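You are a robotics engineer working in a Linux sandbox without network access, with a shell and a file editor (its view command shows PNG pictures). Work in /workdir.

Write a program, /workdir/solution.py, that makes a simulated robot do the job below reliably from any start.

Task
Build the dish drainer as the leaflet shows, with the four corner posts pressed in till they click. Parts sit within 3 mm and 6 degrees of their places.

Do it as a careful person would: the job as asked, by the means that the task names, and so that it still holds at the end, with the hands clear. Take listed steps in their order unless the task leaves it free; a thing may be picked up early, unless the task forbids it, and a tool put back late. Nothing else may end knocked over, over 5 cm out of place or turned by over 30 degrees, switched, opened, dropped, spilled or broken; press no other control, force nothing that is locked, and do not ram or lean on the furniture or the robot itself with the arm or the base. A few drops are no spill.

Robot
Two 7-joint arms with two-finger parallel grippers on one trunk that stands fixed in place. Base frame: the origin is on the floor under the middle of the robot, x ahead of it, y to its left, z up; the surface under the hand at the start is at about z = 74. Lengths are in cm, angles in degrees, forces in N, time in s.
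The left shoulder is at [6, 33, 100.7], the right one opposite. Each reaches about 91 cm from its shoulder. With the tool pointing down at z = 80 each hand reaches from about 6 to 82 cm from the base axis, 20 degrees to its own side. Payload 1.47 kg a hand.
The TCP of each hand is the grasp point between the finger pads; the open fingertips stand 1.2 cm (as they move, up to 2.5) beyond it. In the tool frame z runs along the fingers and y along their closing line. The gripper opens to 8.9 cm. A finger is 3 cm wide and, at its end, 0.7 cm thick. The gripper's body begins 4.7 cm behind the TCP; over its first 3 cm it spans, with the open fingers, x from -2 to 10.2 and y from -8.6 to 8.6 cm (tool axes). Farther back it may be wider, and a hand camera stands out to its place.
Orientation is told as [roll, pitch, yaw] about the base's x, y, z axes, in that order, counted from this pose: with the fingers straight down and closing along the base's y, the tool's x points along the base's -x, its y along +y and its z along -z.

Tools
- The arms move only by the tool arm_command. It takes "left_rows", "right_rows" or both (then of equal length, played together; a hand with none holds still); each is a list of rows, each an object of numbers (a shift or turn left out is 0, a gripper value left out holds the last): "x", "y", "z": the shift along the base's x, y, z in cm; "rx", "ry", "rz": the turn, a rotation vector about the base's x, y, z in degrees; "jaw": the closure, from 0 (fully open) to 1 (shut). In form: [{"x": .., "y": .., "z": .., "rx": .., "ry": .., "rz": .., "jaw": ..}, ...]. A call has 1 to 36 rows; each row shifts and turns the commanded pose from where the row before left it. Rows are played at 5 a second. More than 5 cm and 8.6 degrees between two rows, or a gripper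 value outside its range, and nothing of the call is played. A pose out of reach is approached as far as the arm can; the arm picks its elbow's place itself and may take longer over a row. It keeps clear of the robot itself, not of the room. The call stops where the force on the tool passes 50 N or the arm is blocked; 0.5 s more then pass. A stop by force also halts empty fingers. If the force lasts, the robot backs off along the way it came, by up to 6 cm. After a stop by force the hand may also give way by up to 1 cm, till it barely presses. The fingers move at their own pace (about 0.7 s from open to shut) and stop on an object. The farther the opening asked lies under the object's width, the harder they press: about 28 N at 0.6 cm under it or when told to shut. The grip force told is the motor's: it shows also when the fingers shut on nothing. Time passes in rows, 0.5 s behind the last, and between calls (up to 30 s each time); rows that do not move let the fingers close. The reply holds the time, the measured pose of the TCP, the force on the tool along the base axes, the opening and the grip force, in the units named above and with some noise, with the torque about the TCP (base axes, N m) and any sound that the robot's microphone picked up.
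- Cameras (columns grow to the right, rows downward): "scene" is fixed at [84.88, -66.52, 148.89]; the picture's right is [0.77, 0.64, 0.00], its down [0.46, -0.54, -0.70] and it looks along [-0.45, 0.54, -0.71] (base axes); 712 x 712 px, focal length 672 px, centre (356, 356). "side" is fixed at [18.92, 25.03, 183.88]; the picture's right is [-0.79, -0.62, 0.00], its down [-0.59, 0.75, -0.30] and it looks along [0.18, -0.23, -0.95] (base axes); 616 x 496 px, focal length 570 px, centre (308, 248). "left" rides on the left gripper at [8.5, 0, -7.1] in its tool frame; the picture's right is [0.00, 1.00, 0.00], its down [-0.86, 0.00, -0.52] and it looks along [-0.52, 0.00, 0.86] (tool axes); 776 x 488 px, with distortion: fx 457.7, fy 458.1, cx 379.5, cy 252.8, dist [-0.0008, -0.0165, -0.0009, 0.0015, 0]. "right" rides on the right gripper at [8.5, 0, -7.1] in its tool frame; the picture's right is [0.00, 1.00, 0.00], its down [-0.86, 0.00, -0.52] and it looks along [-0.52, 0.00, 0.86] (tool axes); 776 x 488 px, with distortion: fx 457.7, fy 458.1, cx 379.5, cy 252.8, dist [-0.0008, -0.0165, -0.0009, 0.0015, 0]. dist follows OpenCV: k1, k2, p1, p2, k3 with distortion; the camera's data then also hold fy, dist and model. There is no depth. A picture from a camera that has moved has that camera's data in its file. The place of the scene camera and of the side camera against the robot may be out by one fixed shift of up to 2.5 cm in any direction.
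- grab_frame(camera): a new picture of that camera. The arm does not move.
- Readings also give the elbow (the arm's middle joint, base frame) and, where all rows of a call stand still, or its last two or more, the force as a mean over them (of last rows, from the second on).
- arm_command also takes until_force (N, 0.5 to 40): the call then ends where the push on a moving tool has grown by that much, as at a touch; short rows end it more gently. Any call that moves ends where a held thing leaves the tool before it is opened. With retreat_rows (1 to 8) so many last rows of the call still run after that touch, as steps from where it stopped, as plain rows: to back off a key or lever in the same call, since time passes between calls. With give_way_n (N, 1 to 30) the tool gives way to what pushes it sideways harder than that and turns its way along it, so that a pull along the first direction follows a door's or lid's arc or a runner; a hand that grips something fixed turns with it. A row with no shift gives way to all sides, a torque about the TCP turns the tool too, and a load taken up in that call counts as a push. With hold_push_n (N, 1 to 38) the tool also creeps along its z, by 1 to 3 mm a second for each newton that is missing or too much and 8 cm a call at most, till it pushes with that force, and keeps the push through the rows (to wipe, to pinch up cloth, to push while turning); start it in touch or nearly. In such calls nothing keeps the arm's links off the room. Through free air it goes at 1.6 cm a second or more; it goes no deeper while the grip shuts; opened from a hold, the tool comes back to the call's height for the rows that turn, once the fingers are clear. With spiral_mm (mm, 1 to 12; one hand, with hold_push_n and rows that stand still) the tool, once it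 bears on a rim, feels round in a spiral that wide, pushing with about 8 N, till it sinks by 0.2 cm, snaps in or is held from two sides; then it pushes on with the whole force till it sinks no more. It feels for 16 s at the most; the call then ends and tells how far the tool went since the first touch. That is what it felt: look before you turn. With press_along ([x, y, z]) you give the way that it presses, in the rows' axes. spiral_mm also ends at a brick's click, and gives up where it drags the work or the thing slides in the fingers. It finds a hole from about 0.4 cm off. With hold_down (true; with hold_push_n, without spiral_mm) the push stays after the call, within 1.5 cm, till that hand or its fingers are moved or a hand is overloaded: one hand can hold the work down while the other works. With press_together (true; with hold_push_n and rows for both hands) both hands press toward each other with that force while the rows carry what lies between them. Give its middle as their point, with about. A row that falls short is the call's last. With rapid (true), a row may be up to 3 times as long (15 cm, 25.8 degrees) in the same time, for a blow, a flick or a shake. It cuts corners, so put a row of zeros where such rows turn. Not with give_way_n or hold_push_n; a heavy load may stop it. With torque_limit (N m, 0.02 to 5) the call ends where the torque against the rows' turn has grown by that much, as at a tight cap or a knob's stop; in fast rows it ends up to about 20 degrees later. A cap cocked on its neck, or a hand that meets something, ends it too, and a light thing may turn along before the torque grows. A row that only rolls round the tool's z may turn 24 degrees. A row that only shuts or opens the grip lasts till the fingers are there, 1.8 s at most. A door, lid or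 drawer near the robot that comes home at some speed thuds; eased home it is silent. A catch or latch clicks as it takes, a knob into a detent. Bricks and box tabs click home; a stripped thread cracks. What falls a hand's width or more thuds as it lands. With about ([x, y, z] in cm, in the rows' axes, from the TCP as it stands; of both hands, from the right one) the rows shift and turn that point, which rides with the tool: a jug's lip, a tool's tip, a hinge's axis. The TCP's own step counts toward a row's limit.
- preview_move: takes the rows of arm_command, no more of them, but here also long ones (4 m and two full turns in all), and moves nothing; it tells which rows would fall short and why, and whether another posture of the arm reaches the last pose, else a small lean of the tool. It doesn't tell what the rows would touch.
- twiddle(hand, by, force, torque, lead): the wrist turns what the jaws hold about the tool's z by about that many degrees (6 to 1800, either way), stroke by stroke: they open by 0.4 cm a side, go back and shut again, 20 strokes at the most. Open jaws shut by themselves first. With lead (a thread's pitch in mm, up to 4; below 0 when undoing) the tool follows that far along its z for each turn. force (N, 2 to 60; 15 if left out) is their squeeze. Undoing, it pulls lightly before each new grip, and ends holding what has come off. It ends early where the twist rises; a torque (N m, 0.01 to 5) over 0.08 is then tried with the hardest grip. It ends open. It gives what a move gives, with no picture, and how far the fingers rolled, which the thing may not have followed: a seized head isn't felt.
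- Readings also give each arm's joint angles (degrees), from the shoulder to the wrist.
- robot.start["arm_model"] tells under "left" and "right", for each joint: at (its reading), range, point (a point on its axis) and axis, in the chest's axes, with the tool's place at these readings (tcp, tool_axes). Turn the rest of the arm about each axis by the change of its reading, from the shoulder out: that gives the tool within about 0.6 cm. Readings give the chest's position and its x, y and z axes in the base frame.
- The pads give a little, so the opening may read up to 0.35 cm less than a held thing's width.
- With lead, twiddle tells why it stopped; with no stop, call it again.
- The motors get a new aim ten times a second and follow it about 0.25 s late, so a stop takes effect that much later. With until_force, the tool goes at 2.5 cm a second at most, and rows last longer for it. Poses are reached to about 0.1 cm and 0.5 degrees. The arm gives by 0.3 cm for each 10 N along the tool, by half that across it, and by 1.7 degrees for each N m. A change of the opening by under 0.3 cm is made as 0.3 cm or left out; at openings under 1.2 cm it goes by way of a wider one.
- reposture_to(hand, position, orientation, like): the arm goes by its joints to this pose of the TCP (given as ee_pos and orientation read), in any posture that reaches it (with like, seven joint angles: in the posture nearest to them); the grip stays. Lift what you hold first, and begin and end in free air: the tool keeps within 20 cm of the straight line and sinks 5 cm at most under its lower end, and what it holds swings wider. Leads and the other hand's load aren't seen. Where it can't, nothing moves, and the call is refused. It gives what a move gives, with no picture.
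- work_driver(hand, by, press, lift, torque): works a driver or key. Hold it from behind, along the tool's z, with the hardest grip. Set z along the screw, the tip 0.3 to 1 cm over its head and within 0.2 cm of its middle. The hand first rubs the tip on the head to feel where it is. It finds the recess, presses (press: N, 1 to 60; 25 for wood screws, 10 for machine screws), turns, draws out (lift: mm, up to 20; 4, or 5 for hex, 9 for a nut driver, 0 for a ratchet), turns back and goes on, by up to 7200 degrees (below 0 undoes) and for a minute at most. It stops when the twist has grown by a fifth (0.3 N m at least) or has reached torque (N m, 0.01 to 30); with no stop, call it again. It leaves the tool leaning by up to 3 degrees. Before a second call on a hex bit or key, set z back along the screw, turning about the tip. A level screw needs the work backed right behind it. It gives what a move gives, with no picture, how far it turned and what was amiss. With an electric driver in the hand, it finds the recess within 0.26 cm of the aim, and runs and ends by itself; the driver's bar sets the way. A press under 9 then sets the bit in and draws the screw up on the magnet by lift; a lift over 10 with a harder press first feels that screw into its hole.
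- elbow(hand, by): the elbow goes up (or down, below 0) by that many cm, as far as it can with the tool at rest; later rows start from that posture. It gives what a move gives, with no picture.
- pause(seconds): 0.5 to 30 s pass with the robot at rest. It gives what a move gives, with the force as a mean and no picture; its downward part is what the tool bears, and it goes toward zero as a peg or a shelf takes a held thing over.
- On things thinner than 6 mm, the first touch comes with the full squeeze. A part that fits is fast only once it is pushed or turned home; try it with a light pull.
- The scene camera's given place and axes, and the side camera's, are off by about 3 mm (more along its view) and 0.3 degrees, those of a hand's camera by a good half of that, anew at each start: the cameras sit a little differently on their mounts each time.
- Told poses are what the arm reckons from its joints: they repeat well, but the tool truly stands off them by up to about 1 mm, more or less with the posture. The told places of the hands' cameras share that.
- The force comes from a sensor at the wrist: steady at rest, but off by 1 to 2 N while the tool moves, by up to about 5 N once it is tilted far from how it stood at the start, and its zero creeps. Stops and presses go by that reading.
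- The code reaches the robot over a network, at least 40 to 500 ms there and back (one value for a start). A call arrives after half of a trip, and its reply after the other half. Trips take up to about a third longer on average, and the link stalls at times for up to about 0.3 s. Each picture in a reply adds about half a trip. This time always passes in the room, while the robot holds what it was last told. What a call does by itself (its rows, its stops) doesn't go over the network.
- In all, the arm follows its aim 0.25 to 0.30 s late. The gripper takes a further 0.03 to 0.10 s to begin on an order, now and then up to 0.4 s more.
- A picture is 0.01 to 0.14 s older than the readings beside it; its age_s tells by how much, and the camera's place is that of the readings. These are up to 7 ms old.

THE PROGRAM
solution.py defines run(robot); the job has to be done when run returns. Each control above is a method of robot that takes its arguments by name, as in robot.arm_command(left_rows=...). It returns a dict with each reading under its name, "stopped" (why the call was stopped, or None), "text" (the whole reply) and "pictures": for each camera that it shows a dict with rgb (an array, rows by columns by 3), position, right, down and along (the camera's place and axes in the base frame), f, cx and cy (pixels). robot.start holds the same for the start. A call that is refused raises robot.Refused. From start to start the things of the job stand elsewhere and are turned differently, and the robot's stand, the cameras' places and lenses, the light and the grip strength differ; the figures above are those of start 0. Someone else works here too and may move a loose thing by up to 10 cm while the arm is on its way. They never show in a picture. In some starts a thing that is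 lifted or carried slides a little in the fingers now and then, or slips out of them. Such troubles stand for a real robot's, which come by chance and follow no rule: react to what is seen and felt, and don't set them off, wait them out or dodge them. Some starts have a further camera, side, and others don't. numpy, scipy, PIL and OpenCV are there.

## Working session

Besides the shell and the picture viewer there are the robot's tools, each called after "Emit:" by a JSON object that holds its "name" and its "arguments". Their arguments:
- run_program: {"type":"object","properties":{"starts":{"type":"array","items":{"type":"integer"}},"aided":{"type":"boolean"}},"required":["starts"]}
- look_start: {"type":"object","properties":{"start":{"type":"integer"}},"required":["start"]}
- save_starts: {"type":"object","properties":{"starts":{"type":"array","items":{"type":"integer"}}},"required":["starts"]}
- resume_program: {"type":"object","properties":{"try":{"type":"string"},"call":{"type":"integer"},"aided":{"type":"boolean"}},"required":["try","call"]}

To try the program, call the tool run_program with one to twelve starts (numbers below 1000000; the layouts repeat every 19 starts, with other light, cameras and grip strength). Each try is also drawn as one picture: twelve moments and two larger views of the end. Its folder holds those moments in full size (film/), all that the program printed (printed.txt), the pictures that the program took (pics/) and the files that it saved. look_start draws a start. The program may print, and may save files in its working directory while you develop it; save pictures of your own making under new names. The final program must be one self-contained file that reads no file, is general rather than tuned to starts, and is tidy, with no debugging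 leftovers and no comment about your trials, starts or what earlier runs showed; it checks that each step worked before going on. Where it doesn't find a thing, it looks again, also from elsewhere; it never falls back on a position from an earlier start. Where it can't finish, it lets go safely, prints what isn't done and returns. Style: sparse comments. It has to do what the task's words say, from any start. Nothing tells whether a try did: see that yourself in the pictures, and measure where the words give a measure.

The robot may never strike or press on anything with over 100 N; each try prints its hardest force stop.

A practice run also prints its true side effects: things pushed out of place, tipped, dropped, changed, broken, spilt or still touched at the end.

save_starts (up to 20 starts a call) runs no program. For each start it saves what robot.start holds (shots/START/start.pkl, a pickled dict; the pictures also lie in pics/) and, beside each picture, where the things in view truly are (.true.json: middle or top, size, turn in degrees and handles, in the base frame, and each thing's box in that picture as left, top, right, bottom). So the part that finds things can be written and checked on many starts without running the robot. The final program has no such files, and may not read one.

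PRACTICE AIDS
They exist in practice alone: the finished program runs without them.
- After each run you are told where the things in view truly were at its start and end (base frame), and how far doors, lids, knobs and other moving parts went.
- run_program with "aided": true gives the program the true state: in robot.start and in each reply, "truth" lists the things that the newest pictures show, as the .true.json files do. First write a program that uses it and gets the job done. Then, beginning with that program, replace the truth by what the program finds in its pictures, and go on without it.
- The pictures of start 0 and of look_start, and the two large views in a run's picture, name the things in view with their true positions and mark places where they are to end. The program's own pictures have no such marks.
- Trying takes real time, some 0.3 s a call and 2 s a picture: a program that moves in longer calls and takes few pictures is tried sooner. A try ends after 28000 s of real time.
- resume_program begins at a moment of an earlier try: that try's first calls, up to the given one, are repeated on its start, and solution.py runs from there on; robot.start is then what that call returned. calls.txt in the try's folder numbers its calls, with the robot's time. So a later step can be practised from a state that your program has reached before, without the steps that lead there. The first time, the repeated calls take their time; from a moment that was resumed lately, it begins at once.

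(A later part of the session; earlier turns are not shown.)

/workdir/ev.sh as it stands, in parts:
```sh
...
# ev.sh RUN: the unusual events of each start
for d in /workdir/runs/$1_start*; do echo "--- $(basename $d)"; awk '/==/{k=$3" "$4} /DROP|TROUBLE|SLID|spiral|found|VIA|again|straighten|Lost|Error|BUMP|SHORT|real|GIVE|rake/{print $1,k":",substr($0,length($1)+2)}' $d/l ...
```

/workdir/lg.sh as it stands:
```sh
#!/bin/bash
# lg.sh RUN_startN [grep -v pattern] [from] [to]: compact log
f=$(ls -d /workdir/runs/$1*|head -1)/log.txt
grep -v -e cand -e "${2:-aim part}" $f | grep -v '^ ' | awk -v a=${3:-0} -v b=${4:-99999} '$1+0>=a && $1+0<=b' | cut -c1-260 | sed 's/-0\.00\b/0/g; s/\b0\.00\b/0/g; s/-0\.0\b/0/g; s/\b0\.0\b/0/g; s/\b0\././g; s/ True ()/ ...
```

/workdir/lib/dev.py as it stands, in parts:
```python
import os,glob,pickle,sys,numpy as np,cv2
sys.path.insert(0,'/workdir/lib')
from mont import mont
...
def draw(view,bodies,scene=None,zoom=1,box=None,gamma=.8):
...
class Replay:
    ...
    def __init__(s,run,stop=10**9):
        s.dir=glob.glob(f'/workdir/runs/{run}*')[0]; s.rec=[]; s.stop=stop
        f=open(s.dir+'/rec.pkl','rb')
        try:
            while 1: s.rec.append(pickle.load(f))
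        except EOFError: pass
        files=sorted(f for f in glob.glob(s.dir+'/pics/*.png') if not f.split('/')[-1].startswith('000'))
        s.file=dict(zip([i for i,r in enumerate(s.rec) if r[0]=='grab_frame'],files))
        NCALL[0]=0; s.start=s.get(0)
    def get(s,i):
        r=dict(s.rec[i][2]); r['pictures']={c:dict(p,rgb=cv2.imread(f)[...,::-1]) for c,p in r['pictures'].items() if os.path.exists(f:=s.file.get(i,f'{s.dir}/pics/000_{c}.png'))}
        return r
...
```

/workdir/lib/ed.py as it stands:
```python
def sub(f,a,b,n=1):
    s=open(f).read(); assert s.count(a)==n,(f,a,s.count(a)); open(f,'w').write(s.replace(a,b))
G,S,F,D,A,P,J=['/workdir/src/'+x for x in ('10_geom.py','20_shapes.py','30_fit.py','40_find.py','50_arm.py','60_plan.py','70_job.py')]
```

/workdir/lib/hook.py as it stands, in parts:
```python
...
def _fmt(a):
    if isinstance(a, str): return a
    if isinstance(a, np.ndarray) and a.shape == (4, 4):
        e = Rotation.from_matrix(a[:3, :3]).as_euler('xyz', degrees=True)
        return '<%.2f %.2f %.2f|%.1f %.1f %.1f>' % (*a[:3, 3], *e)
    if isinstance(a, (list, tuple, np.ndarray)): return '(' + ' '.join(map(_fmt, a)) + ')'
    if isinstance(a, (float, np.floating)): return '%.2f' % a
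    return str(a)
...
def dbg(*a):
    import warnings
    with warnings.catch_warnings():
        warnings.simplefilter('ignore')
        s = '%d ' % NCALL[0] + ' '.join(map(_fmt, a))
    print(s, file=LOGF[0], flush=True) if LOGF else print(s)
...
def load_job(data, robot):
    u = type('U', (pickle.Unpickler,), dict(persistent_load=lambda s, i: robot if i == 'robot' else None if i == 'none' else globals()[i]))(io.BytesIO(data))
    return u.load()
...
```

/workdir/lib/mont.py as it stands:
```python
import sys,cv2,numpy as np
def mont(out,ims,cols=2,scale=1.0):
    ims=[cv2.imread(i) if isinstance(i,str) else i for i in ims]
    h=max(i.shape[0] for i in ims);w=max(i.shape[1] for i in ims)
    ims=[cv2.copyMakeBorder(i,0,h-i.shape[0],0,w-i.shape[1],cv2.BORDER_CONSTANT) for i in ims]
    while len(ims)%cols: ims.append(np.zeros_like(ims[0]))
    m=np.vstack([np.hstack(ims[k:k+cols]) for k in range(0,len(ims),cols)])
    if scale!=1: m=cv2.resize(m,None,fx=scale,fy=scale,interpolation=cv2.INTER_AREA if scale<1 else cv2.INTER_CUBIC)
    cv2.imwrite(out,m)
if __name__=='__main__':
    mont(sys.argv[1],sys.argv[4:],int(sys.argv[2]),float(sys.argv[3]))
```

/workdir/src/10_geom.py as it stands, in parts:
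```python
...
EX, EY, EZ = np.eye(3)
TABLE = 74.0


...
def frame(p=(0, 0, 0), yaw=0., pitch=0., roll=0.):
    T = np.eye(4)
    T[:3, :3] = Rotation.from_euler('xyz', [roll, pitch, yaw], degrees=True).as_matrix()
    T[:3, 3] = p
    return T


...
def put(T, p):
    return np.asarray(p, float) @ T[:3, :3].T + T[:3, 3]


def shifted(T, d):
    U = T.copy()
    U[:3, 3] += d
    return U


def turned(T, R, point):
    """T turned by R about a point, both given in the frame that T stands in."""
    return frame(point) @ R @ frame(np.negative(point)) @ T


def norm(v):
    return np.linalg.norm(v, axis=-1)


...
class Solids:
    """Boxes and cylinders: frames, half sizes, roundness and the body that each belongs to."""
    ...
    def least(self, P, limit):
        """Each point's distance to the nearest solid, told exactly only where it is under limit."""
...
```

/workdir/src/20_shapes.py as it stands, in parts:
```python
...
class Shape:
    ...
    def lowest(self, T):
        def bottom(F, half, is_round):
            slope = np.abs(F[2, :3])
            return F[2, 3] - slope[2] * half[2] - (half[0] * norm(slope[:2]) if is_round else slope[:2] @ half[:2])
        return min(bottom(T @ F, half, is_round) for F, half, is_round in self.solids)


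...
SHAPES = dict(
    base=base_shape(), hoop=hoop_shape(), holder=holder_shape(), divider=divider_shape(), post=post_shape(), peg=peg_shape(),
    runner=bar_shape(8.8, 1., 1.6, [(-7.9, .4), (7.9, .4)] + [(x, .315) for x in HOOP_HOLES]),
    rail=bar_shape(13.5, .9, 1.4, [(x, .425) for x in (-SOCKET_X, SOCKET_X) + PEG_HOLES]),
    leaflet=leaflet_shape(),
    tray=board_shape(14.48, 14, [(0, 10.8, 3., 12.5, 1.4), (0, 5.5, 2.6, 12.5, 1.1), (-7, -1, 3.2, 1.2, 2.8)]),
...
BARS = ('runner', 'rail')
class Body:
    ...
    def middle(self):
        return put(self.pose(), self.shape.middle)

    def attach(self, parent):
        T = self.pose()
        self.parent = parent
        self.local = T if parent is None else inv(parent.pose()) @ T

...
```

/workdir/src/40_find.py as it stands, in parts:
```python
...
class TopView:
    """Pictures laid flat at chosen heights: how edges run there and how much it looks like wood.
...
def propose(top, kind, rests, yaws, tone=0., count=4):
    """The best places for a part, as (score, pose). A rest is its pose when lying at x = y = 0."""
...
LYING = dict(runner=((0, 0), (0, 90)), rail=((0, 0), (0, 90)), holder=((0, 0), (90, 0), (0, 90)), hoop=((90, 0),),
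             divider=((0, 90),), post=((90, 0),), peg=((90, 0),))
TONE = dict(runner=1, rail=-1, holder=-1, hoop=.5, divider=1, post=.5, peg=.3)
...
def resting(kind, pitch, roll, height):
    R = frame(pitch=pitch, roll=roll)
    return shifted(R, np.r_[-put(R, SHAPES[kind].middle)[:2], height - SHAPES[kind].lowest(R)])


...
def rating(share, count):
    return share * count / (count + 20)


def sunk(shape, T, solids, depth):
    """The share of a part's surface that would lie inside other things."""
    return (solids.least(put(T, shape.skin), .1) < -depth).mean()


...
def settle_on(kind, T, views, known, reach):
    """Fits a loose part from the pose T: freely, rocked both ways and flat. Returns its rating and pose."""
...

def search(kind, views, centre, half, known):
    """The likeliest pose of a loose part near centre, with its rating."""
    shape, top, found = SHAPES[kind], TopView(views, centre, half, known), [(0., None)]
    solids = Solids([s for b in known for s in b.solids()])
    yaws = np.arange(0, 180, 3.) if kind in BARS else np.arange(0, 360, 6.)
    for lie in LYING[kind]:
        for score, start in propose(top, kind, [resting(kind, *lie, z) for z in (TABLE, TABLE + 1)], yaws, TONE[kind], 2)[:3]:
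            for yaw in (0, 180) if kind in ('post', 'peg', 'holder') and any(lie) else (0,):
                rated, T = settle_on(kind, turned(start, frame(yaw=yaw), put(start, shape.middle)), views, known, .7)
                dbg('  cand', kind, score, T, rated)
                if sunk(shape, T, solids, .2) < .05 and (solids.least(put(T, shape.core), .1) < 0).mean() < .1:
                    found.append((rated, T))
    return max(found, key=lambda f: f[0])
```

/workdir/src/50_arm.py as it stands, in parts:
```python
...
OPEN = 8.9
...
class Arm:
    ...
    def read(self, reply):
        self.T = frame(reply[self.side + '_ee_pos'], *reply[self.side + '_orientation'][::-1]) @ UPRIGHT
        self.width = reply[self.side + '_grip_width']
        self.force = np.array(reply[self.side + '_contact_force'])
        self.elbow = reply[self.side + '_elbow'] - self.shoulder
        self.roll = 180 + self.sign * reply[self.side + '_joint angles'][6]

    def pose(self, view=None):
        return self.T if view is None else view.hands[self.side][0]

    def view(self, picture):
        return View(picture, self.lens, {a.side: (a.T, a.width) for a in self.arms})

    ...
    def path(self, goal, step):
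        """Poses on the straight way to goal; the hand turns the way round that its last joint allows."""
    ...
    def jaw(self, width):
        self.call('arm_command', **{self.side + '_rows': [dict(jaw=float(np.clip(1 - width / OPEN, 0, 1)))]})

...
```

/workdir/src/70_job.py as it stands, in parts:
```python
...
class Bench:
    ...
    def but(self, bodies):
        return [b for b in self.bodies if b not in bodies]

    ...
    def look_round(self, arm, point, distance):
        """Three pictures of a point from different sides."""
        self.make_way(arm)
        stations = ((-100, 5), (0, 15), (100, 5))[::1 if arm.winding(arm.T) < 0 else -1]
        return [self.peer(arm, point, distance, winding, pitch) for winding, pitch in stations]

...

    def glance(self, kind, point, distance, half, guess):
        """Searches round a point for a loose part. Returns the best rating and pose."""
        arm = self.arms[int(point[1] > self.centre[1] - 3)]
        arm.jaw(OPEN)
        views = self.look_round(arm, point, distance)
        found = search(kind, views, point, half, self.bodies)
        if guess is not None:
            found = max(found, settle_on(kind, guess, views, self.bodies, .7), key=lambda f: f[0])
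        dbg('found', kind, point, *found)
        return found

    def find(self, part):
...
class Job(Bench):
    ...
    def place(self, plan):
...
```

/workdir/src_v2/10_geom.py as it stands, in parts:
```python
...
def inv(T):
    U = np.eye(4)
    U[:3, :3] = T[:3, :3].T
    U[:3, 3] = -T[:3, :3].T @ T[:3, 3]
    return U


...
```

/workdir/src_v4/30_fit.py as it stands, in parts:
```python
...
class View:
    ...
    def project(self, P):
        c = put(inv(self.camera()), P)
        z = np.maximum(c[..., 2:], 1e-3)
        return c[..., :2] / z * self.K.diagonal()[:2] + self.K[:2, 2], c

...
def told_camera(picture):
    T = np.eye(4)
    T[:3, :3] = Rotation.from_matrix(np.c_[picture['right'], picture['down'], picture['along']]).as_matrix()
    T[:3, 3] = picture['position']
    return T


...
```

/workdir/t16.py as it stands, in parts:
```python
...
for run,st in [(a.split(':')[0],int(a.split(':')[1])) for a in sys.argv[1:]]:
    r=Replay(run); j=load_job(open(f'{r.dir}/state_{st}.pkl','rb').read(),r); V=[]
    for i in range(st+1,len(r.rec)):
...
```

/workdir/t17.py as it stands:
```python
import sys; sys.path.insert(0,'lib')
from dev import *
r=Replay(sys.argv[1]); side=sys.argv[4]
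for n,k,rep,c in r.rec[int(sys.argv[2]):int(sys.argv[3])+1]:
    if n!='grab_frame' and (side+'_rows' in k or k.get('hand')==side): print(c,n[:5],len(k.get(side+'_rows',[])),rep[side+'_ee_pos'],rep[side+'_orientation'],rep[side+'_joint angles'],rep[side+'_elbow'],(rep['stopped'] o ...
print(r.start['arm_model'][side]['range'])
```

```bash
cd /workdir; python t17.py 018_start29 1 45 left | cut -c1-150; python t17.py 018_start29 286 300 left | cut -c1-150;  python t17.py 018_start47 1 24 right | cut -c1-150
```

```text
1 elbow 0 [55.41, 31.74, 98.39] [0.0, 0.0, 0.1] [115.1, -11.3, -109.0, 109.1, -11.6, 67.6, -169.7] [13.6, 37.61, 129.1] 
2 arm_c 27 [45.78, 57.96, 103.1] [0.3, -0.2, 179.9] [83.8, 3.5, -117.5, 108.1, 3.3, 73.8, -34.8] [10.61, 34.2, 130.11] 
18 arm_c 20 [56.43, 6.55, 93.14] [-0.1, 5.1, 57.6] [156.2, -38.0, -115.1, 94.0, -30.8, 70.2, -75.8] [26.0, 36.69, 122.39] 
20 elbow 0 [56.39, 6.54, 93.14] [-0.1, 5.2, 57.7] [170.8, -26.7, -137.5, 95.2, -13.8, 65.2, -86.3] [23.0, 32.21, 125.1] 
21 elbow 0 [56.4, 6.59, 93.15] [-0.1, 5.1, 57.7] [170.7, -26.7, -137.4, 95.3, -13.9, 65.2, -86.2] [23.0, 32.21, 125.1] 
22 arm_c 19 [60.89, 10.22, 93.88] [-0.1, 15.1, 157.2] [155.5, -23.3, -127.1, 106.6, -26.5, 46.1, 17.2] [20.89, 35.22, 126.3] 
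24 elbow 0 [60.89, 10.22, 93.89] [-0.1, 15.1, 157.2] [162.8, -20.2, -136.0, 107.0, -20.2, 44.5, 13.1] [20.1, 33.49, 126.91] 
25 arm_c 19 [60.42, 16.23, 93.16] [0.0, 4.9, -102.4] [158.7, -29.9, -129.7, 93.9, -29.3, 69.8, 114.0] [23.79, 35.6, 124.4] 
27 elbow 0 [60.43, 16.23, 93.17] [0.0, 4.9, -102.5] [163.1, -27.5, -135.9, 94.2, -25.5, 68.4, 111.6] [23.18, 34.4, 124.91] 
28 elbow 0 [60.44, 16.28, 93.16] [0.0, 4.9, -102.5] [171.2, -24.6, -146.6, 94.6, -19.7, 66.7, 108.0] [22.41, 32.6, 125.5] 
29 arm_c 13 [53.8, 53.06, 100.43] [0.1, 5.0, -66.6] [125.9, -10.0, -143.7, 100.7, -11.4, 71.9, 98.9] [14.0, 38.71, 128.78] 
31 arm_c 19 [61.28, 45.93, 101.5] [0.1, 15.0, -167.1] [119.4, -9.6, -129.5, 105.9, -9.6, 53.2, 6.2] [13.52, 38.1, 128.98] 
33 arm_c 19 [57.65, 36.25, 100.3] [-0.2, 5.0, 93.3] [116.1, -16.9, -114.3, 101.3, -11.0, 71.4, -82.4] [14.89, 40.4, 128.11] 
35 arm_c 1 [57.64, 36.25, 100.29] [-0.2, 5.0, 93.3] [116.1, -16.9, -114.3, 101.3, -11.0, 71.4, -82.3] [14.89, 40.4, 128.11] 
36 elbow 0 [57.65, 36.2, 100.22] [-0.2, 5.0, 93.3] [128.3, -12.0, -129.5, 101.6, -4.5, 70.5, -87.1] [14.99, 37.79, 128.69] 
37 arm_c 16 [46.88, 45.91, 87.62] [0.0, 0.2, -179.6] [112.3, 1.0, -130.0, 133.8, 1.1, 46.7, -18.0] [10.81, 34.11, 130.1] 
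39 arm_c 13 [44.12, 45.87, 84.64] [0.0, 0.1, -109.3] [103.2, 3.3, -121.8, 140.9, 4.2, 40.9, 48.9] [10.59, 33.0, 130.11] 
41 arm_c 2 [44.13, 45.88, 80.19] [-0.2, 0.0, -109.4] [110.6, -7.5, -130.0, 142.2, -10.6, 33.6, 59.8] [12.3, 38.28, 129.32] 
42 arm_c 3 [44.06, 45.86, 77.75] [-0.2, 0.0, -109.4] [112.8, -12.8, -133.4, 142.5, -19.0, 30.1, 65.9] [13.39, 40.8, 128.51] 
43 arm_c 1 [44.06, 45.86, 77.77] [-0.2, 0.0, -109.4] [112.7, -12.8, -133.3, 142.5, -18.9, 30.2, 65.9] [13.39, 40.69, 128.5] 
45 arm_c 3 [44.1, 45.87, 80.73] [-0.2, 0.0, -109.4] [108.2, -6.4, -127.4, 142.2, -9.3, 34.4, 58.9] [11.98, 37.8, 129.51] 
[[-175.0, 175.0], [-116.0, 118.0], [-175.0, 175.0], [-3.0, 181.0], [-175.0, 175.0], [-95.0, 178.0], [-175.0, 175.0]]
286 arm_c 4 [52.22, 24.15, 86.94] [-0.1, -0.2, 100.8] [115.4, -53.8, -90.0, 120.5, -58.0, 72.7, -28.2] [20.9, 52.1, 118.0] 
290 arm_c 1 [52.23, 24.15, 86.96] [0.0, -0.2, 100.8] [115.5, -53.8, -90.1, 120.4, -57.9, 72.7, -28.3] [20.9, 52.1, 118.0] 
291 elbow 0 [52.24, 24.14, 86.95] [0.0, -0.3, 100.8] [118.5, -30.4, -101.6, 122.9, -36.7, 56.6, -41.7] [18.0, 44.41, 125.4] 
292 elbow 0 [52.17, 24.07, 86.96] [0.0, -0.1, 100.8] [159.5, -8.8, -147.9, 125.0, -6.4, 47.8, -63.6] [15.32, 33.49, 129.01] 
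293 arm_c 12 [56.5, -5.96, 88.53] [0.1, -0.1, 86.7] [175.4, -72.2, -93.0, 73.1, -72.0, 92.6, -25.0] [34.29, 30.01, 109.39] 
294 arm_c 1 [56.46, -5.99, 88.56] [0.1, -0.2, 86.6] [175.4, -72.1, -93.0, 73.1, -71.9, 92.6, -25.0] [34.31, 29.99, 109.52] 
295 arm_c 2 [56.63, -5.82, 89.57] [0.1, -0.1, 87.1] [175.6, -71.3, -92.7, 72.1, -71.3, 93.4, -25.1] [34.1, 29.89, 109.91] 
297 elbow 0 [56.64, -5.82, 89.6] [0.1, -0.1, 87.1] [175.6, -71.3, -92.7, 72.1, -71.3, 93.5, -25.1] [34.1, 29.89, 109.91] 
298 arm_c 20 [45.75, 58.02, 103.02] [0.2, 0.4, 179.8] [79.5, -67.8, -64.7, 103.2, -61.2, 107.0, 12.0] [5.91, 59.7, 113.79] 
[[-175.0, 175.0], [-116.0, 118.0], [-175.0, 175.0], [-3.0, 181.0], [-175.0, 175.0], [-95.0, 178.0], [-175.0, 175.0]]
8 elbow 0 [55.93, -35.88, 100.25] [0.1, 0.1, -0.1] [109.3, -14.4, -106.0, 105.1, -14.5, 71.6, -172.4] [13.61, -39.48, 128.7] 
9 elbow 0 [55.93, -35.87, 100.25] [0.1, 0.1, -0.1] [109.2, -14.4, -105.9, 105.1, -14.5, 71.5, -172.4] [13.61, -39.48, 128.7] 
10 arm_c 36 [66.48, -9.81, 93.38] [-0.1, 5.2, 105.8] [173.2, -49.3, -127.2, 65.9, -42.4, 83.3, 115.4] [30.59, -31.71, 117.4] 
11 arm_c 1 [66.48, -9.84, 93.4] [-0.1, 5.2, 105.8] [173.2, -49.3, -127.2, 66.0, -42.4, 83.3, 115.4] [30.59, -31.71, 117.4] 
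13 elbow 0 [66.47, -9.84, 93.46] [-0.1, 5.2, 105.8] [175.3, -47.1, -132.3, 66.3, -38.3, 81.6, 113.8] [30.1, -31.08, 118.0] 
14 arm_c 19 [66.94, -3.8, 93.81] [0.0, 14.6, -154.4] [162.2, -52.7, -110.9, 80.0, -55.8, 66.9, 27.7] [30.79, -35.8, 117.0] 
16 elbow 0 [66.95, -3.83, 93.78] [0.0, 14.9, -154.6] [171.6, -40.4, -132.2, 82.3, -35.7, 56.7, 19.5] [28.02, -32.29, 120.72] 
17 elbow 0 [66.94, -3.78, 93.82] [-0.1, 14.9, -154.6] [174.5, -38.4, -136.9, 82.6, -31.6, 55.3, 17.5] [27.5, -31.5, 121.32] 
18 arm_c 19 [62.18, -0.2, 93.17] [0.2, 4.8, -54.5] [174.3, -57.0, -113.2, 64.8, -46.0, 84.8, -75.1] [31.99, -30.7, 114.91] 
20 elbow 0 [62.18, -0.2, 93.18] [0.2, 4.8, -54.5] [174.3, -56.9, -113.2, 64.8, -46.0, 84.8, -75.0] [31.99, -30.7, 114.91] 
21 arm_c 11 [62.57, -29.61, 100.36] [0.1, 5.2, -85.3] [128.4, -40.5, -103.6, 86.1, -34.5, 82.3, -69.8] [22.39, -45.49, 122.21] 
23 elbow 0 [62.58, -29.66, 100.32] [0.0, 5.3, -85.3] [160.7, -19.7, -154.8, 87.7, -3.1, 74.4, -89.3] [20.29, -35.6, 126.68] 
24 arm_c 19 [67.47, -38.89, 101.48] [0.0, 14.9, 174.5] [144.5, -19.1, -144.6, 92.9, -13.9, 56.9, 8.6] [18.91, -38.39, 127.0] 
[[-175.0, 175.0], [-116.0, 118.0], [-175.0, 175.0], [-3.0, 181.0], [-175.0, 175.0], [-95.0, 178.0], [-175.0, 175.0]]
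```

```bash
cd /workdir; cat > t19.py <<'E'
# montage of raw pictures by call range: t19.py RUN:FROM:TO ... 
import sys; sys.path.insert(0,'lib')
from dev import *
ims=[]
for a in sys.argv[1:]:
    run,lo,hi=a.split(':'); r=Replay(run); off=r.rec[0][3]
    for i,f in r.file.items():
        if int(lo)<=i+off<=int(hi):
            im=cv2.imread(f); cv2.putText(im,f'{run[-2:]}:{i+off}',(5,30),0,1,(0,255,255),2); ims.append(im)
mont('v/a.png',ims,3,.66)
E
python t19.py 019_start46:322:329 019_start48:480:487 019_start40:377:384
```

```text
(no output)
```

View /workdir/v/a.png

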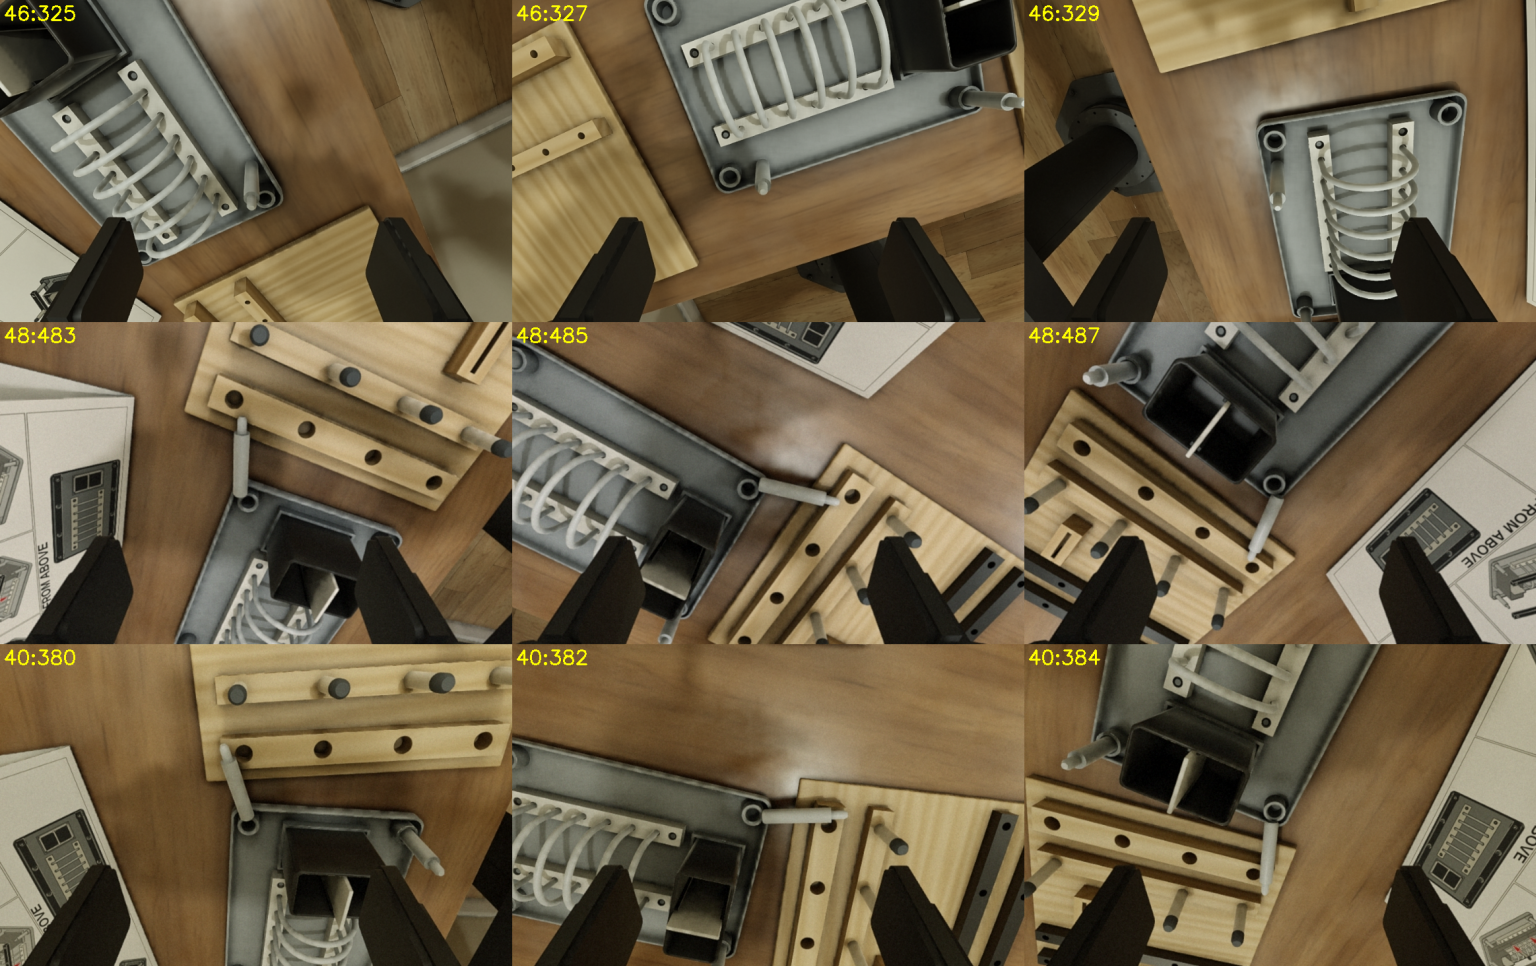

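```bash
cd /workdir; cp -r src src_v5; cat > /tmp/e.py <<'E'
import sys; sys.path.insert(0,'/workdir/lib')
from ed import *
sub(D,'''def search(kind, views, centre, half, known):
    """The likeliest pose of a loose part near centre, with its rating."""
    shape, top, found = SHAPES[kind], TopView(views, centre, half, known), [(0., None)]
    solids = Solids([s for b in known for s in b.solids()])
    yaws = np.arange(0, 180, 3.) if kind in BARS else np.arange(0, 360, 6.)
    for lie in LYING[kind]:
        for score, start in propose(top, kind, [resting(kind, *lie, z) for z in (TABLE, TABLE + 1)], yaws, TONE[kind], 2)[:3]:
            for yaw in (0, 180) if kind in ('post', 'peg', 'holder') and any(lie) else (0,):
                rated, T = settle_on(kind, turned(start, frame(yaw=yaw), put(start, shape.middle)), views, known, .7)
                dbg('  cand', kind, score, T, rated)
                if sunk(shape, T, solids, .2) < .05 and (solids.least(put(T, shape.core), .1) < 0).mean() < .1:
                    found.append((rated, T))
    return max(found, key=lambda f: f[0])
''','''def fallen(shape, T, solids):
    """The pose T let straight down till the part meets something."""
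    while shape.lowest(T) > TABLE and solids.least(put(T, shape.skin), .1).min() > 0:
        T = shifted(T, -.1 * EZ)
    return T


def borne(shape, T, solids, slack):
    """Whether a part at T would rest on the table, or on something on it, to within slack."""
    buried = (solids.least(put(T, shape.core), .1) < 0).mean()
    held_up = shape.lowest(T) < TABLE + slack or solids.least(put(T, shape.skin), 9).min() < slack
    return put(T, shape.middle)[0] > TABLE_EDGE and held_up and sunk(shape, T, solids, slack / 3) < .05 and buried < slack / 6


def search(kind, views, centre, half, known, heights=(0, 1)):
    """The likeliest pose of a loose part near centre, with its rating."""
    shape, top, found = SHAPES[kind], TopView(views, centre, half, known), [(0., None)]
    solids = Solids([s for b in known for s in b.solids()])
    yaws = np.arange(0, 180, 3.) if kind in BARS else np.arange(0, 360, 6.)
    for lie in LYING[kind]:
        starts = propose(top, kind, [resting(kind, *lie, TABLE + z) for z in heights], yaws, TONE[kind], 4)
        for start in [T for _, T in starts if borne(shape, T, solids, 3)][:len(heights) + 1]:
            for yaw in (0, 180) if kind in ('post', 'peg', 'holder') and any(lie) else (0,):
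                rated, T = settle_on(kind, turned(start, frame(yaw=yaw), put(start, shape.middle)), views, known, .7)
                dbg('  cand', kind, start, T, rated, borne(shape, T, solids, .6))
                if borne(shape, T, solids, .6):
                    found.append((rated, T))
    return max(found, key=lambda f: f[0])
''')
sub(G,"TABLE = 74.0\n","TABLE, TABLE_EDGE = 74., 22.\n")
E
python /tmp/e.py
cat > t20.py <<'E'
# offline test of the finder on the injected drops: t20.py RUN[:k]...
import sys,re,time; sys.path.insert(0,'lib')
from dev import *
import dev
VERB='-v' in sys.argv
if not VERB: dev.dbg=lambda *a:None
def cases(run):
    d=glob.glob(f'runs/{run}*')[0]; L=open(d+'/log.txt').read().split('\n'); out=[]
    for i,l in enumerate(L):
        if ' DROP ' in l:
            st=[int(x.split()[0]) for x in L[:i] if ' == ' in x][-1]; grip=[int(x.split()[0]) for x in L[:i] if ' grip ' in x][-1]
            side=[x.split()[3] for x in L[:i] if ' == ' in x][-1]
            rest=[x for x in L[i:] if ' found ' in x or ' == ' in x]
            if rest and ' found ' in rest[0]:
                out.append((st,grip,side,l.split()[2],np.array(re.findall(r'\((.*)\)',l)[0].split(),float),int(rest[0].split()[0]),rest[0]))
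    return out
ims=[]
for a in [x for x in sys.argv[1:] if x[0]!='-']:
    run,*k=a.split(':')
    for n,(st,grip,side,kind,mid,end,line) in enumerate(cases(run)):
        if k and n!=int(k[0]): continue
        r=Replay(run); j=load_job(open(f'{r.dir}/state_{st}.pkl','rb').read(),r)
        tcp=np.array(r.rec[grip][2][side+'_ee_pos'])
        part=min([b for b in j.but(j.placed.values()) if b.kind==kind],key=lambda b:norm(b.middle()-tcp))
        part.attach(None); part.local=shifted(part.local,mid-part.middle()); j.bodies=j.but([part]); views=[]
        for i in range(st+1,end+1):
            nm,kk,rep,c=r.rec[i]
            if nm!='grab_frame':
                for x in j.arms: x.read(rep)
            elif i>end-12:
                arm=[x for x in j.arms if x.side==kk['camera']][0]; pic=r.get(i)['pictures'][arm.side]; arm.T=told_camera(pic)@inv(arm.mount); views.append(arm.view(pic))
        views=views[-3:]; j.look_round=lambda *a:views
        for x in j.arms: x.jaw=lambda w:None
        t=time.time(); rated,T=j.glance(part,np.r_[mid[:2],75],32,22)
        print(run[-2:],n,kind,mid,'was',line.split(')')[1],'now %.2f'%rated,dev._fmt(T),'%.0fs'%(time.time()-t),flush=True)
        if T is not None:
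            part.local=T; v=views[1]; uv=v.project(part.middle())[0].astype(int); x0,y0=np.clip(uv-(130,110),0,(776-260,488-220))
            im=draw(v,[part],j.bodies+[part],1.4,(x0,y0,x0+260,y0+220)); cv2.putText(im,f'{run[-2:]}:{n} {rated:.2f}',(5,22),0,.7,(0,255,255),2); ims.append(im)
mont(os.environ.get('OUT','v/a.png'),ims,4,1)
E
cat > /tmp/e.py <<'E'
import sys; sys.path.insert(0,'/workdir/lib')
from ed import *
sub(J,'''    def glance(self, kind, point, distance, half, guess):
        """Searches round a point for a loose part. Returns the best rating and pose."""
        arm = self.arms[int(point[1] > self.centre[1] - 3)]
        arm.jaw(OPEN)
        views = self.look_round(arm, point, distance)
        found = search(kind, views, point, half, self.bodies)
        if guess is not None:
            found = max(found, settle_on(kind, guess, views, self.bodies, .7), key=lambda f: f[0])
        dbg('found', kind, point, *found)
        return found
''','''    def glance(self, part, point, distance, half):
        """Searches round a point for a part: lying about, under where it last was, or in a free place
        made for it. Returns the best rating and pose."""
        arm, kind = self.arms[int(point[1] > self.centre[1] - 3)], part.kind
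        arm.jaw(OPEN)
        views = self.look_round(arm, point, distance)
        solids = Solids([s for b in self.bodies for s in b.solids()])
        guesses = [shifted(place.pose(), share * place.depth * EZ) for place in self.homes + self.slots.get(kind, []) for share in (0, .5)
                   if place.kind == kind and all(norm(b.middle() - place.middle()) > 1 for b in self.bodies)]
        found = [search(kind, views, point, half, self.bodies, (0, 1, 2, 3))]
        found += [settle_on(kind, T, views, self.bodies, .7) for T in guesses + [fallen(part.shape, part.pose(), solids)]
                  if norm((T[:3, 3] - point)[:2]) < half]
        dbg('  cand all', [f[0] for f in found])
        dbg('found', kind, point, *max(found, key=lambda f: f[0]))
        return max(found, key=lambda f: f[0])
''')
E
python /tmp/e.py
(OUT=v/a.png python t20.py 019_start38 019_start39 019_start40 019_start42 019_start43 019_start44 019_start45 > /tmp/o1 2>&1 &  OUT=v/b.png python t20.py 019_start46 019_start48 019_start50 019_start55 019_start66 >/tmp/o2 2>&1; wait); cat /tmp/o1 /tmp/o2
```

```text
38 0 runner [46.32  5.64 81.42] was  0.19 <46.69 5.75 78.53|-5.6 -0.6 29.3> now 0.85 <46.37 5.52 76.18|-1.0 -1.2 23.5> 13s
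39 0 hoop [54.81 24.9  81.52] was  0.29 <65.99 -6.16 75.30|89.2 90.0 0.0> now 0.67 <49.56 8.20 74.74|0.8 -2.4 -86.6> 4s
40 0 hoop [56.57 15.12 81.63] was  0.38 <56.42 15.43 75.93|4.2 -4.5 90.2> now 0.75 <56.57 15.11 75.24|-0.9 0.1 90.2> 4s
40 1 post [ 56.6  -21.35  84.73] was  0.49 <71.64 -11.76 75.42|82.5 90.0 0.0> now 0.66 <56.72 -21.63 76.56|-1.6 77.6 -74.3> 5s
42 0 runner [65.74  6.47 80.86] was  0.55 <63.05 -13.78 75.45|75.0 -2.8 1.3> now 0.82 <65.60 6.58 75.40|-0.6 -4.5 92.2> 20s
43 0 hoop [45.41  6.35 89.97] was  0.75 <38.75 4.96 75.65|-44.0 76.4 -121.3> now 0.75 <38.75 4.96 75.65|-44.0 76.4 -121.2> 7s
43 1 holder [ 49.36 -24.38  90.15] was  0.30 <45.25 -6.84 76.28|0.9 -8.4 -4.5> now 0.36 <47.38 -21.52 80.75|91.4 18.8 84.2> 30s
44 0 hoop [53.1  17.04 82.47] was  0.40 <53.08 17.16 76.46|2.0 -1.5 84.8> now 0.65 <53.05 17.01 75.22|0.8 0.2 85.6> 6s
44 1 rail [ 51.02 -33.96  83.45] was  0.76 <51.02 -33.94 76.33|0.8 6.3 0.3> now 0.76 <51.02 -33.94 76.33|0.8 6.3 0.3> 22s
45 0 divider [ 53.3  -11.19  90.85] was  0.68 <49.47 -9.59 75.93|96.9 17.0 -114.9> now 0.68 <49.46 -9.59 75.94|96.9 17.0 -114.9> 5s
46 0 runner [61.98 29.19 82.27] was  0.88 <62.12 29.29 75.00|0.0 0.0 92.5> now 0.88 <62.12 29.29 75.00|0.0 0.0 92.5> 14s
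<sys>:0: UserWarning: Gimbal lock detected. Setting third angle to zero since it is not possible to uniquely determine all angles.
46 1 hoop [68.51 34.86 84.42] was  0.67 <64.95 32.76 75.30|73.5 90.0 0.0> now 0.67 <64.95 32.76 75.30|73.5 90.0 0.0> 4s
46 2 post [56.99 13.57 83.78] was  0.27 <57.07 13.62 79.13|3.8 2.3 3.2> now 0.71 <57.16 13.51 74.52|-0.0 0.0 -7.2> 4s
48 0 hoop [60.68 19.85 89.99] was  0.78 <76.47 16.68 76.34|-141.7 73.4 -18.8> now 0.78 <76.47 16.68 76.34|-141.7 73.3 -18.8> 5s
48 1 post [66.96 -2.34 84.78] was  0.22 <65.88 -1.94 80.74|4.9 4.8 -6.9> now 0.65 <67.66 -2.12 76.80|-10.3 85.3 -85.7> 8s
50 0 runner [61.25 27.34 84.63] was  0.20 <61.88 26.95 82.88|-15.6 2.8 65.9> now 0.73 <61.43 27.46 76.08|-0.6 6.5 64.8> 24s
50 1 holder [ 68.83 -43.99  81.17] was  0.34 <48.93 -16.11 77.46|165.9 87.8 -13.9> now 0.75 <65.48 -23.33 78.36|-93.3 80.1 177.2> 22s
50 2 divider [64.79 -2.48 91.03] was  0.19 <65.77 -3.60 85.24|-10.5 3.4 84.4> now 0.66 <62.63 -3.44 76.16|82.9 7.2 -1.1> 4s
55 0 hoop [59.43 22.96 82.47] was  0.45 <77.12 -0.18 75.02|-103.7 90.0 0.0> now 0.77 <59.39 22.98 75.23|0.3 0.2 95.8> 4s
66 0 runner [70.76  1.62 81.02] was  0.31 <66.22 -19.67 74.39|-0.8 0.2 -0.1> now 0.83 <71.15 1.72 75.46|0.1 -4.7 87.2> 18s
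```

```bash
cd /workdir; python - <<'E'
import cv2,numpy as np
a,b=cv2.imread('v/a.png'),cv2.imread('v/b.png'); print(a.shape,b.shape); cv2.imwrite('v/c.png',np.vstack([a,b]))
E
```

```text
(924, 1456, 3) (924, 1456, 3)
```

View /workdir/v/c.png

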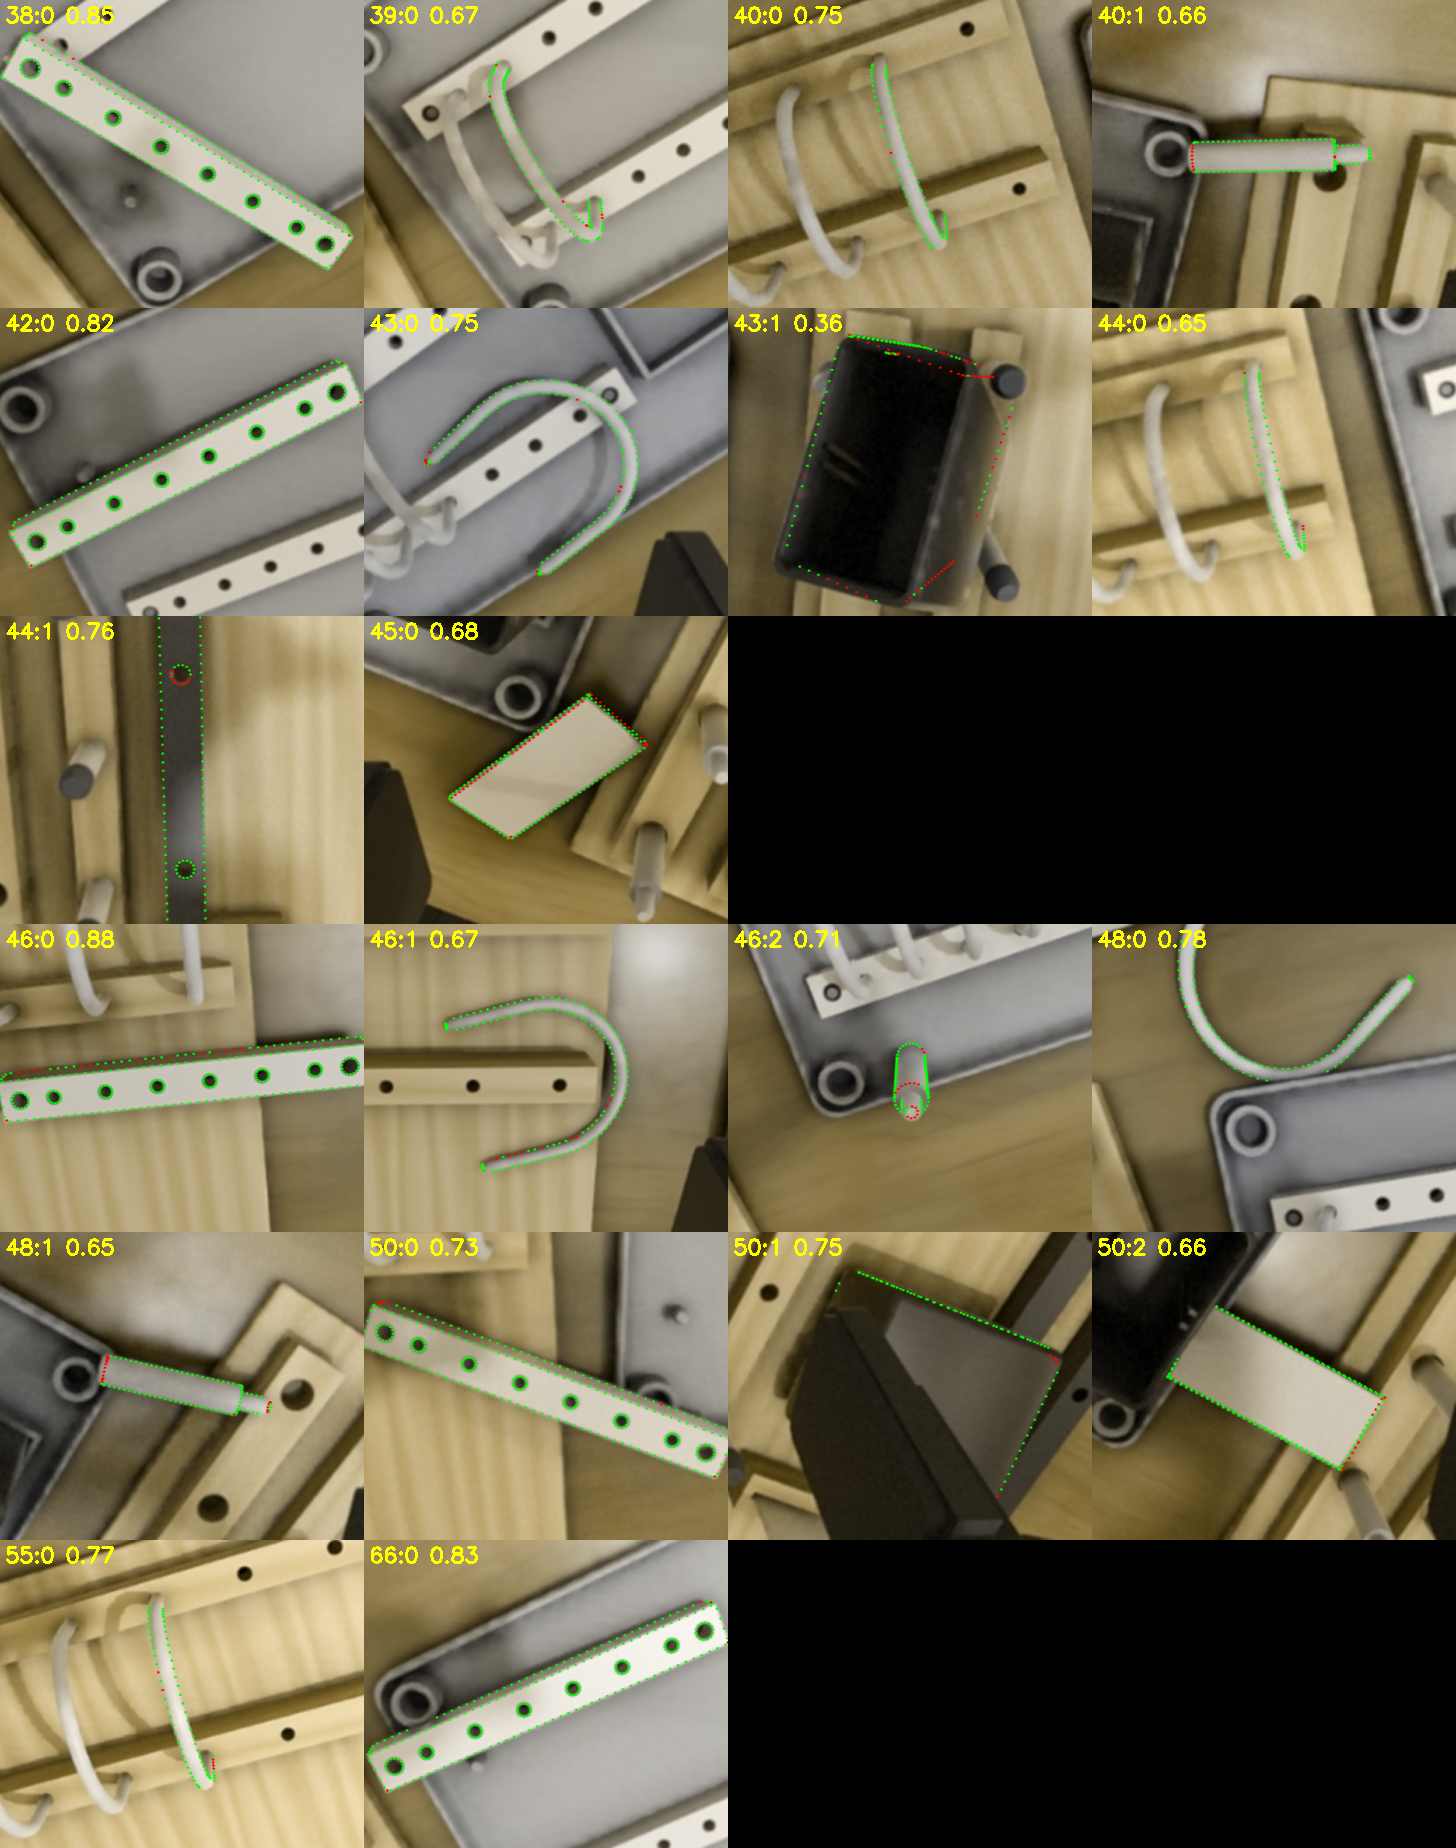

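```bash
cd /workdir; ./lg.sh 019_start43 "aim part\|anchor" 205 330 | cut -c1-1100; python t19.py 019_start43:296:330
```

```text
 DROP hoop .90 (45.41 6.35 89.97);
208 TROUBLE dropped <45.37 6.36 94.10|-179.9 0 -.1> 0; found hoop (45.41 6.37 75.00) .75 <38.75 4.96 75.65|-44.0 76.4 -121.3>;
216 == hoop left 0 <0 0 8.46|180.0 0 -90.0> <-1.95 0 .72|0 0 0> direct; pre hoop (.80 67) moved <0 0 0|0 -.1 -.1> local <8.00 6.15 1.20|0 -.1 90.0>; grip .55 (-.20 -.80 -.30) <-.04 .02 -.09|.1 -.2 .1>; down 0 miss (.07 -.04) short -.05 (-.10 -.20 .50) True; release 1.00; check hoop .60 72 <0 0 0|0 0 -.1>;
235 == hoop left 0 <0 0 8.46|180.0 0 -90.0> <.55 0 .72|0 0 0> direct; pre hoop (.76 67) moved <0 .01 0|0 -.1 -.1> local <8.00 10.25 1.20|0 -.1 89.9>; grip .55 (-.40 -.40 -.20) <.02 .03 -.01|.3 0 0>; down 0 miss (-.04 .01) short -.02 (.10 -.40 -.20) True; release 1.00; check hoop .61 73 <-.03 0 0|0 -.1 .4>;
252 == hoop left .85 <-2.33 -4.00 1.97|180.0 -90.0 0> <44.74 3.79 89.06|0 -45.0 90.0> VIA; pre hoop (.76 130) moved <.10 0 .02|-.3 -.4 .2> local <38.74 4.92 75.55|-42.6 76.3 -119.5>; grip .59 (.80 -.20 -.50) <0 .13 .21|.1 -.2 .4>;
265 == hoop right .37 <0 -.29 8.57|-180.0 -12.0 90.0> <8.00 -10.25 1.20|0 0 90.0> VIA; SLID (-2.31 .34) wide (69.29 .65) <-.05 -.03 .04|-4.7 -1.3 .4>; pre hoop (.61 59) moved <.34 .02 -.05|.3 1.3 -4.6> local <-2.03 -4.07 2.47|77.0 -85.1 102.8>;
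274 == hoop right .37 <0 -.29 8.57|-180.0 -12.0 90.0> <8.00 -10.25 1.20|0 0 90.0> VIA; pre hoop (.55 55) moved <.02 .06 -.02|0 -.1 -.2> local <-2.03 -4.08 2.48|77.6 -84.9 102.2>; grip .55 (.40 1.00 0) <.07 -.06 -.07|.1 -.1 0>; down 0 miss (.02 -.02) short -.17 (.20 .60 .40) True; release 1.00;
298 == hoop left .30 <0 .29 8.57|180.0 -12.0 -90.0> <3.05 0 .72|0 0 0> direct; pre hoop (.73 54) moved <.08 0 0|0 -.2 .1> local <8.00 -10.27 1.20|0 -.2 89.8>; grip .55 (-.20 -.20 -.20) <-.11 .01 .05|-.2 -.2 .2>; down 0 miss (-.02 .07) short -.01 (-.20 -.70 .60) True; release 1.00; check hoop .70 65 <.01 0 0|0 -.7 .2>;
319 == holder right 0 <0 0 7.27|180.0 0 -90.0> <9.40 0 .72|0 0 0> direct; pre holder (.57 186) moved <.02 -.01 0|0 0 .2> local <51.08 -31.46 75.00|0 0 93.2>; grip 5.00 (-.20 .40 0) <-.02 .05 0|0 .3 0>; DROP holder .30 (49.36 -24.38 90.15);
```

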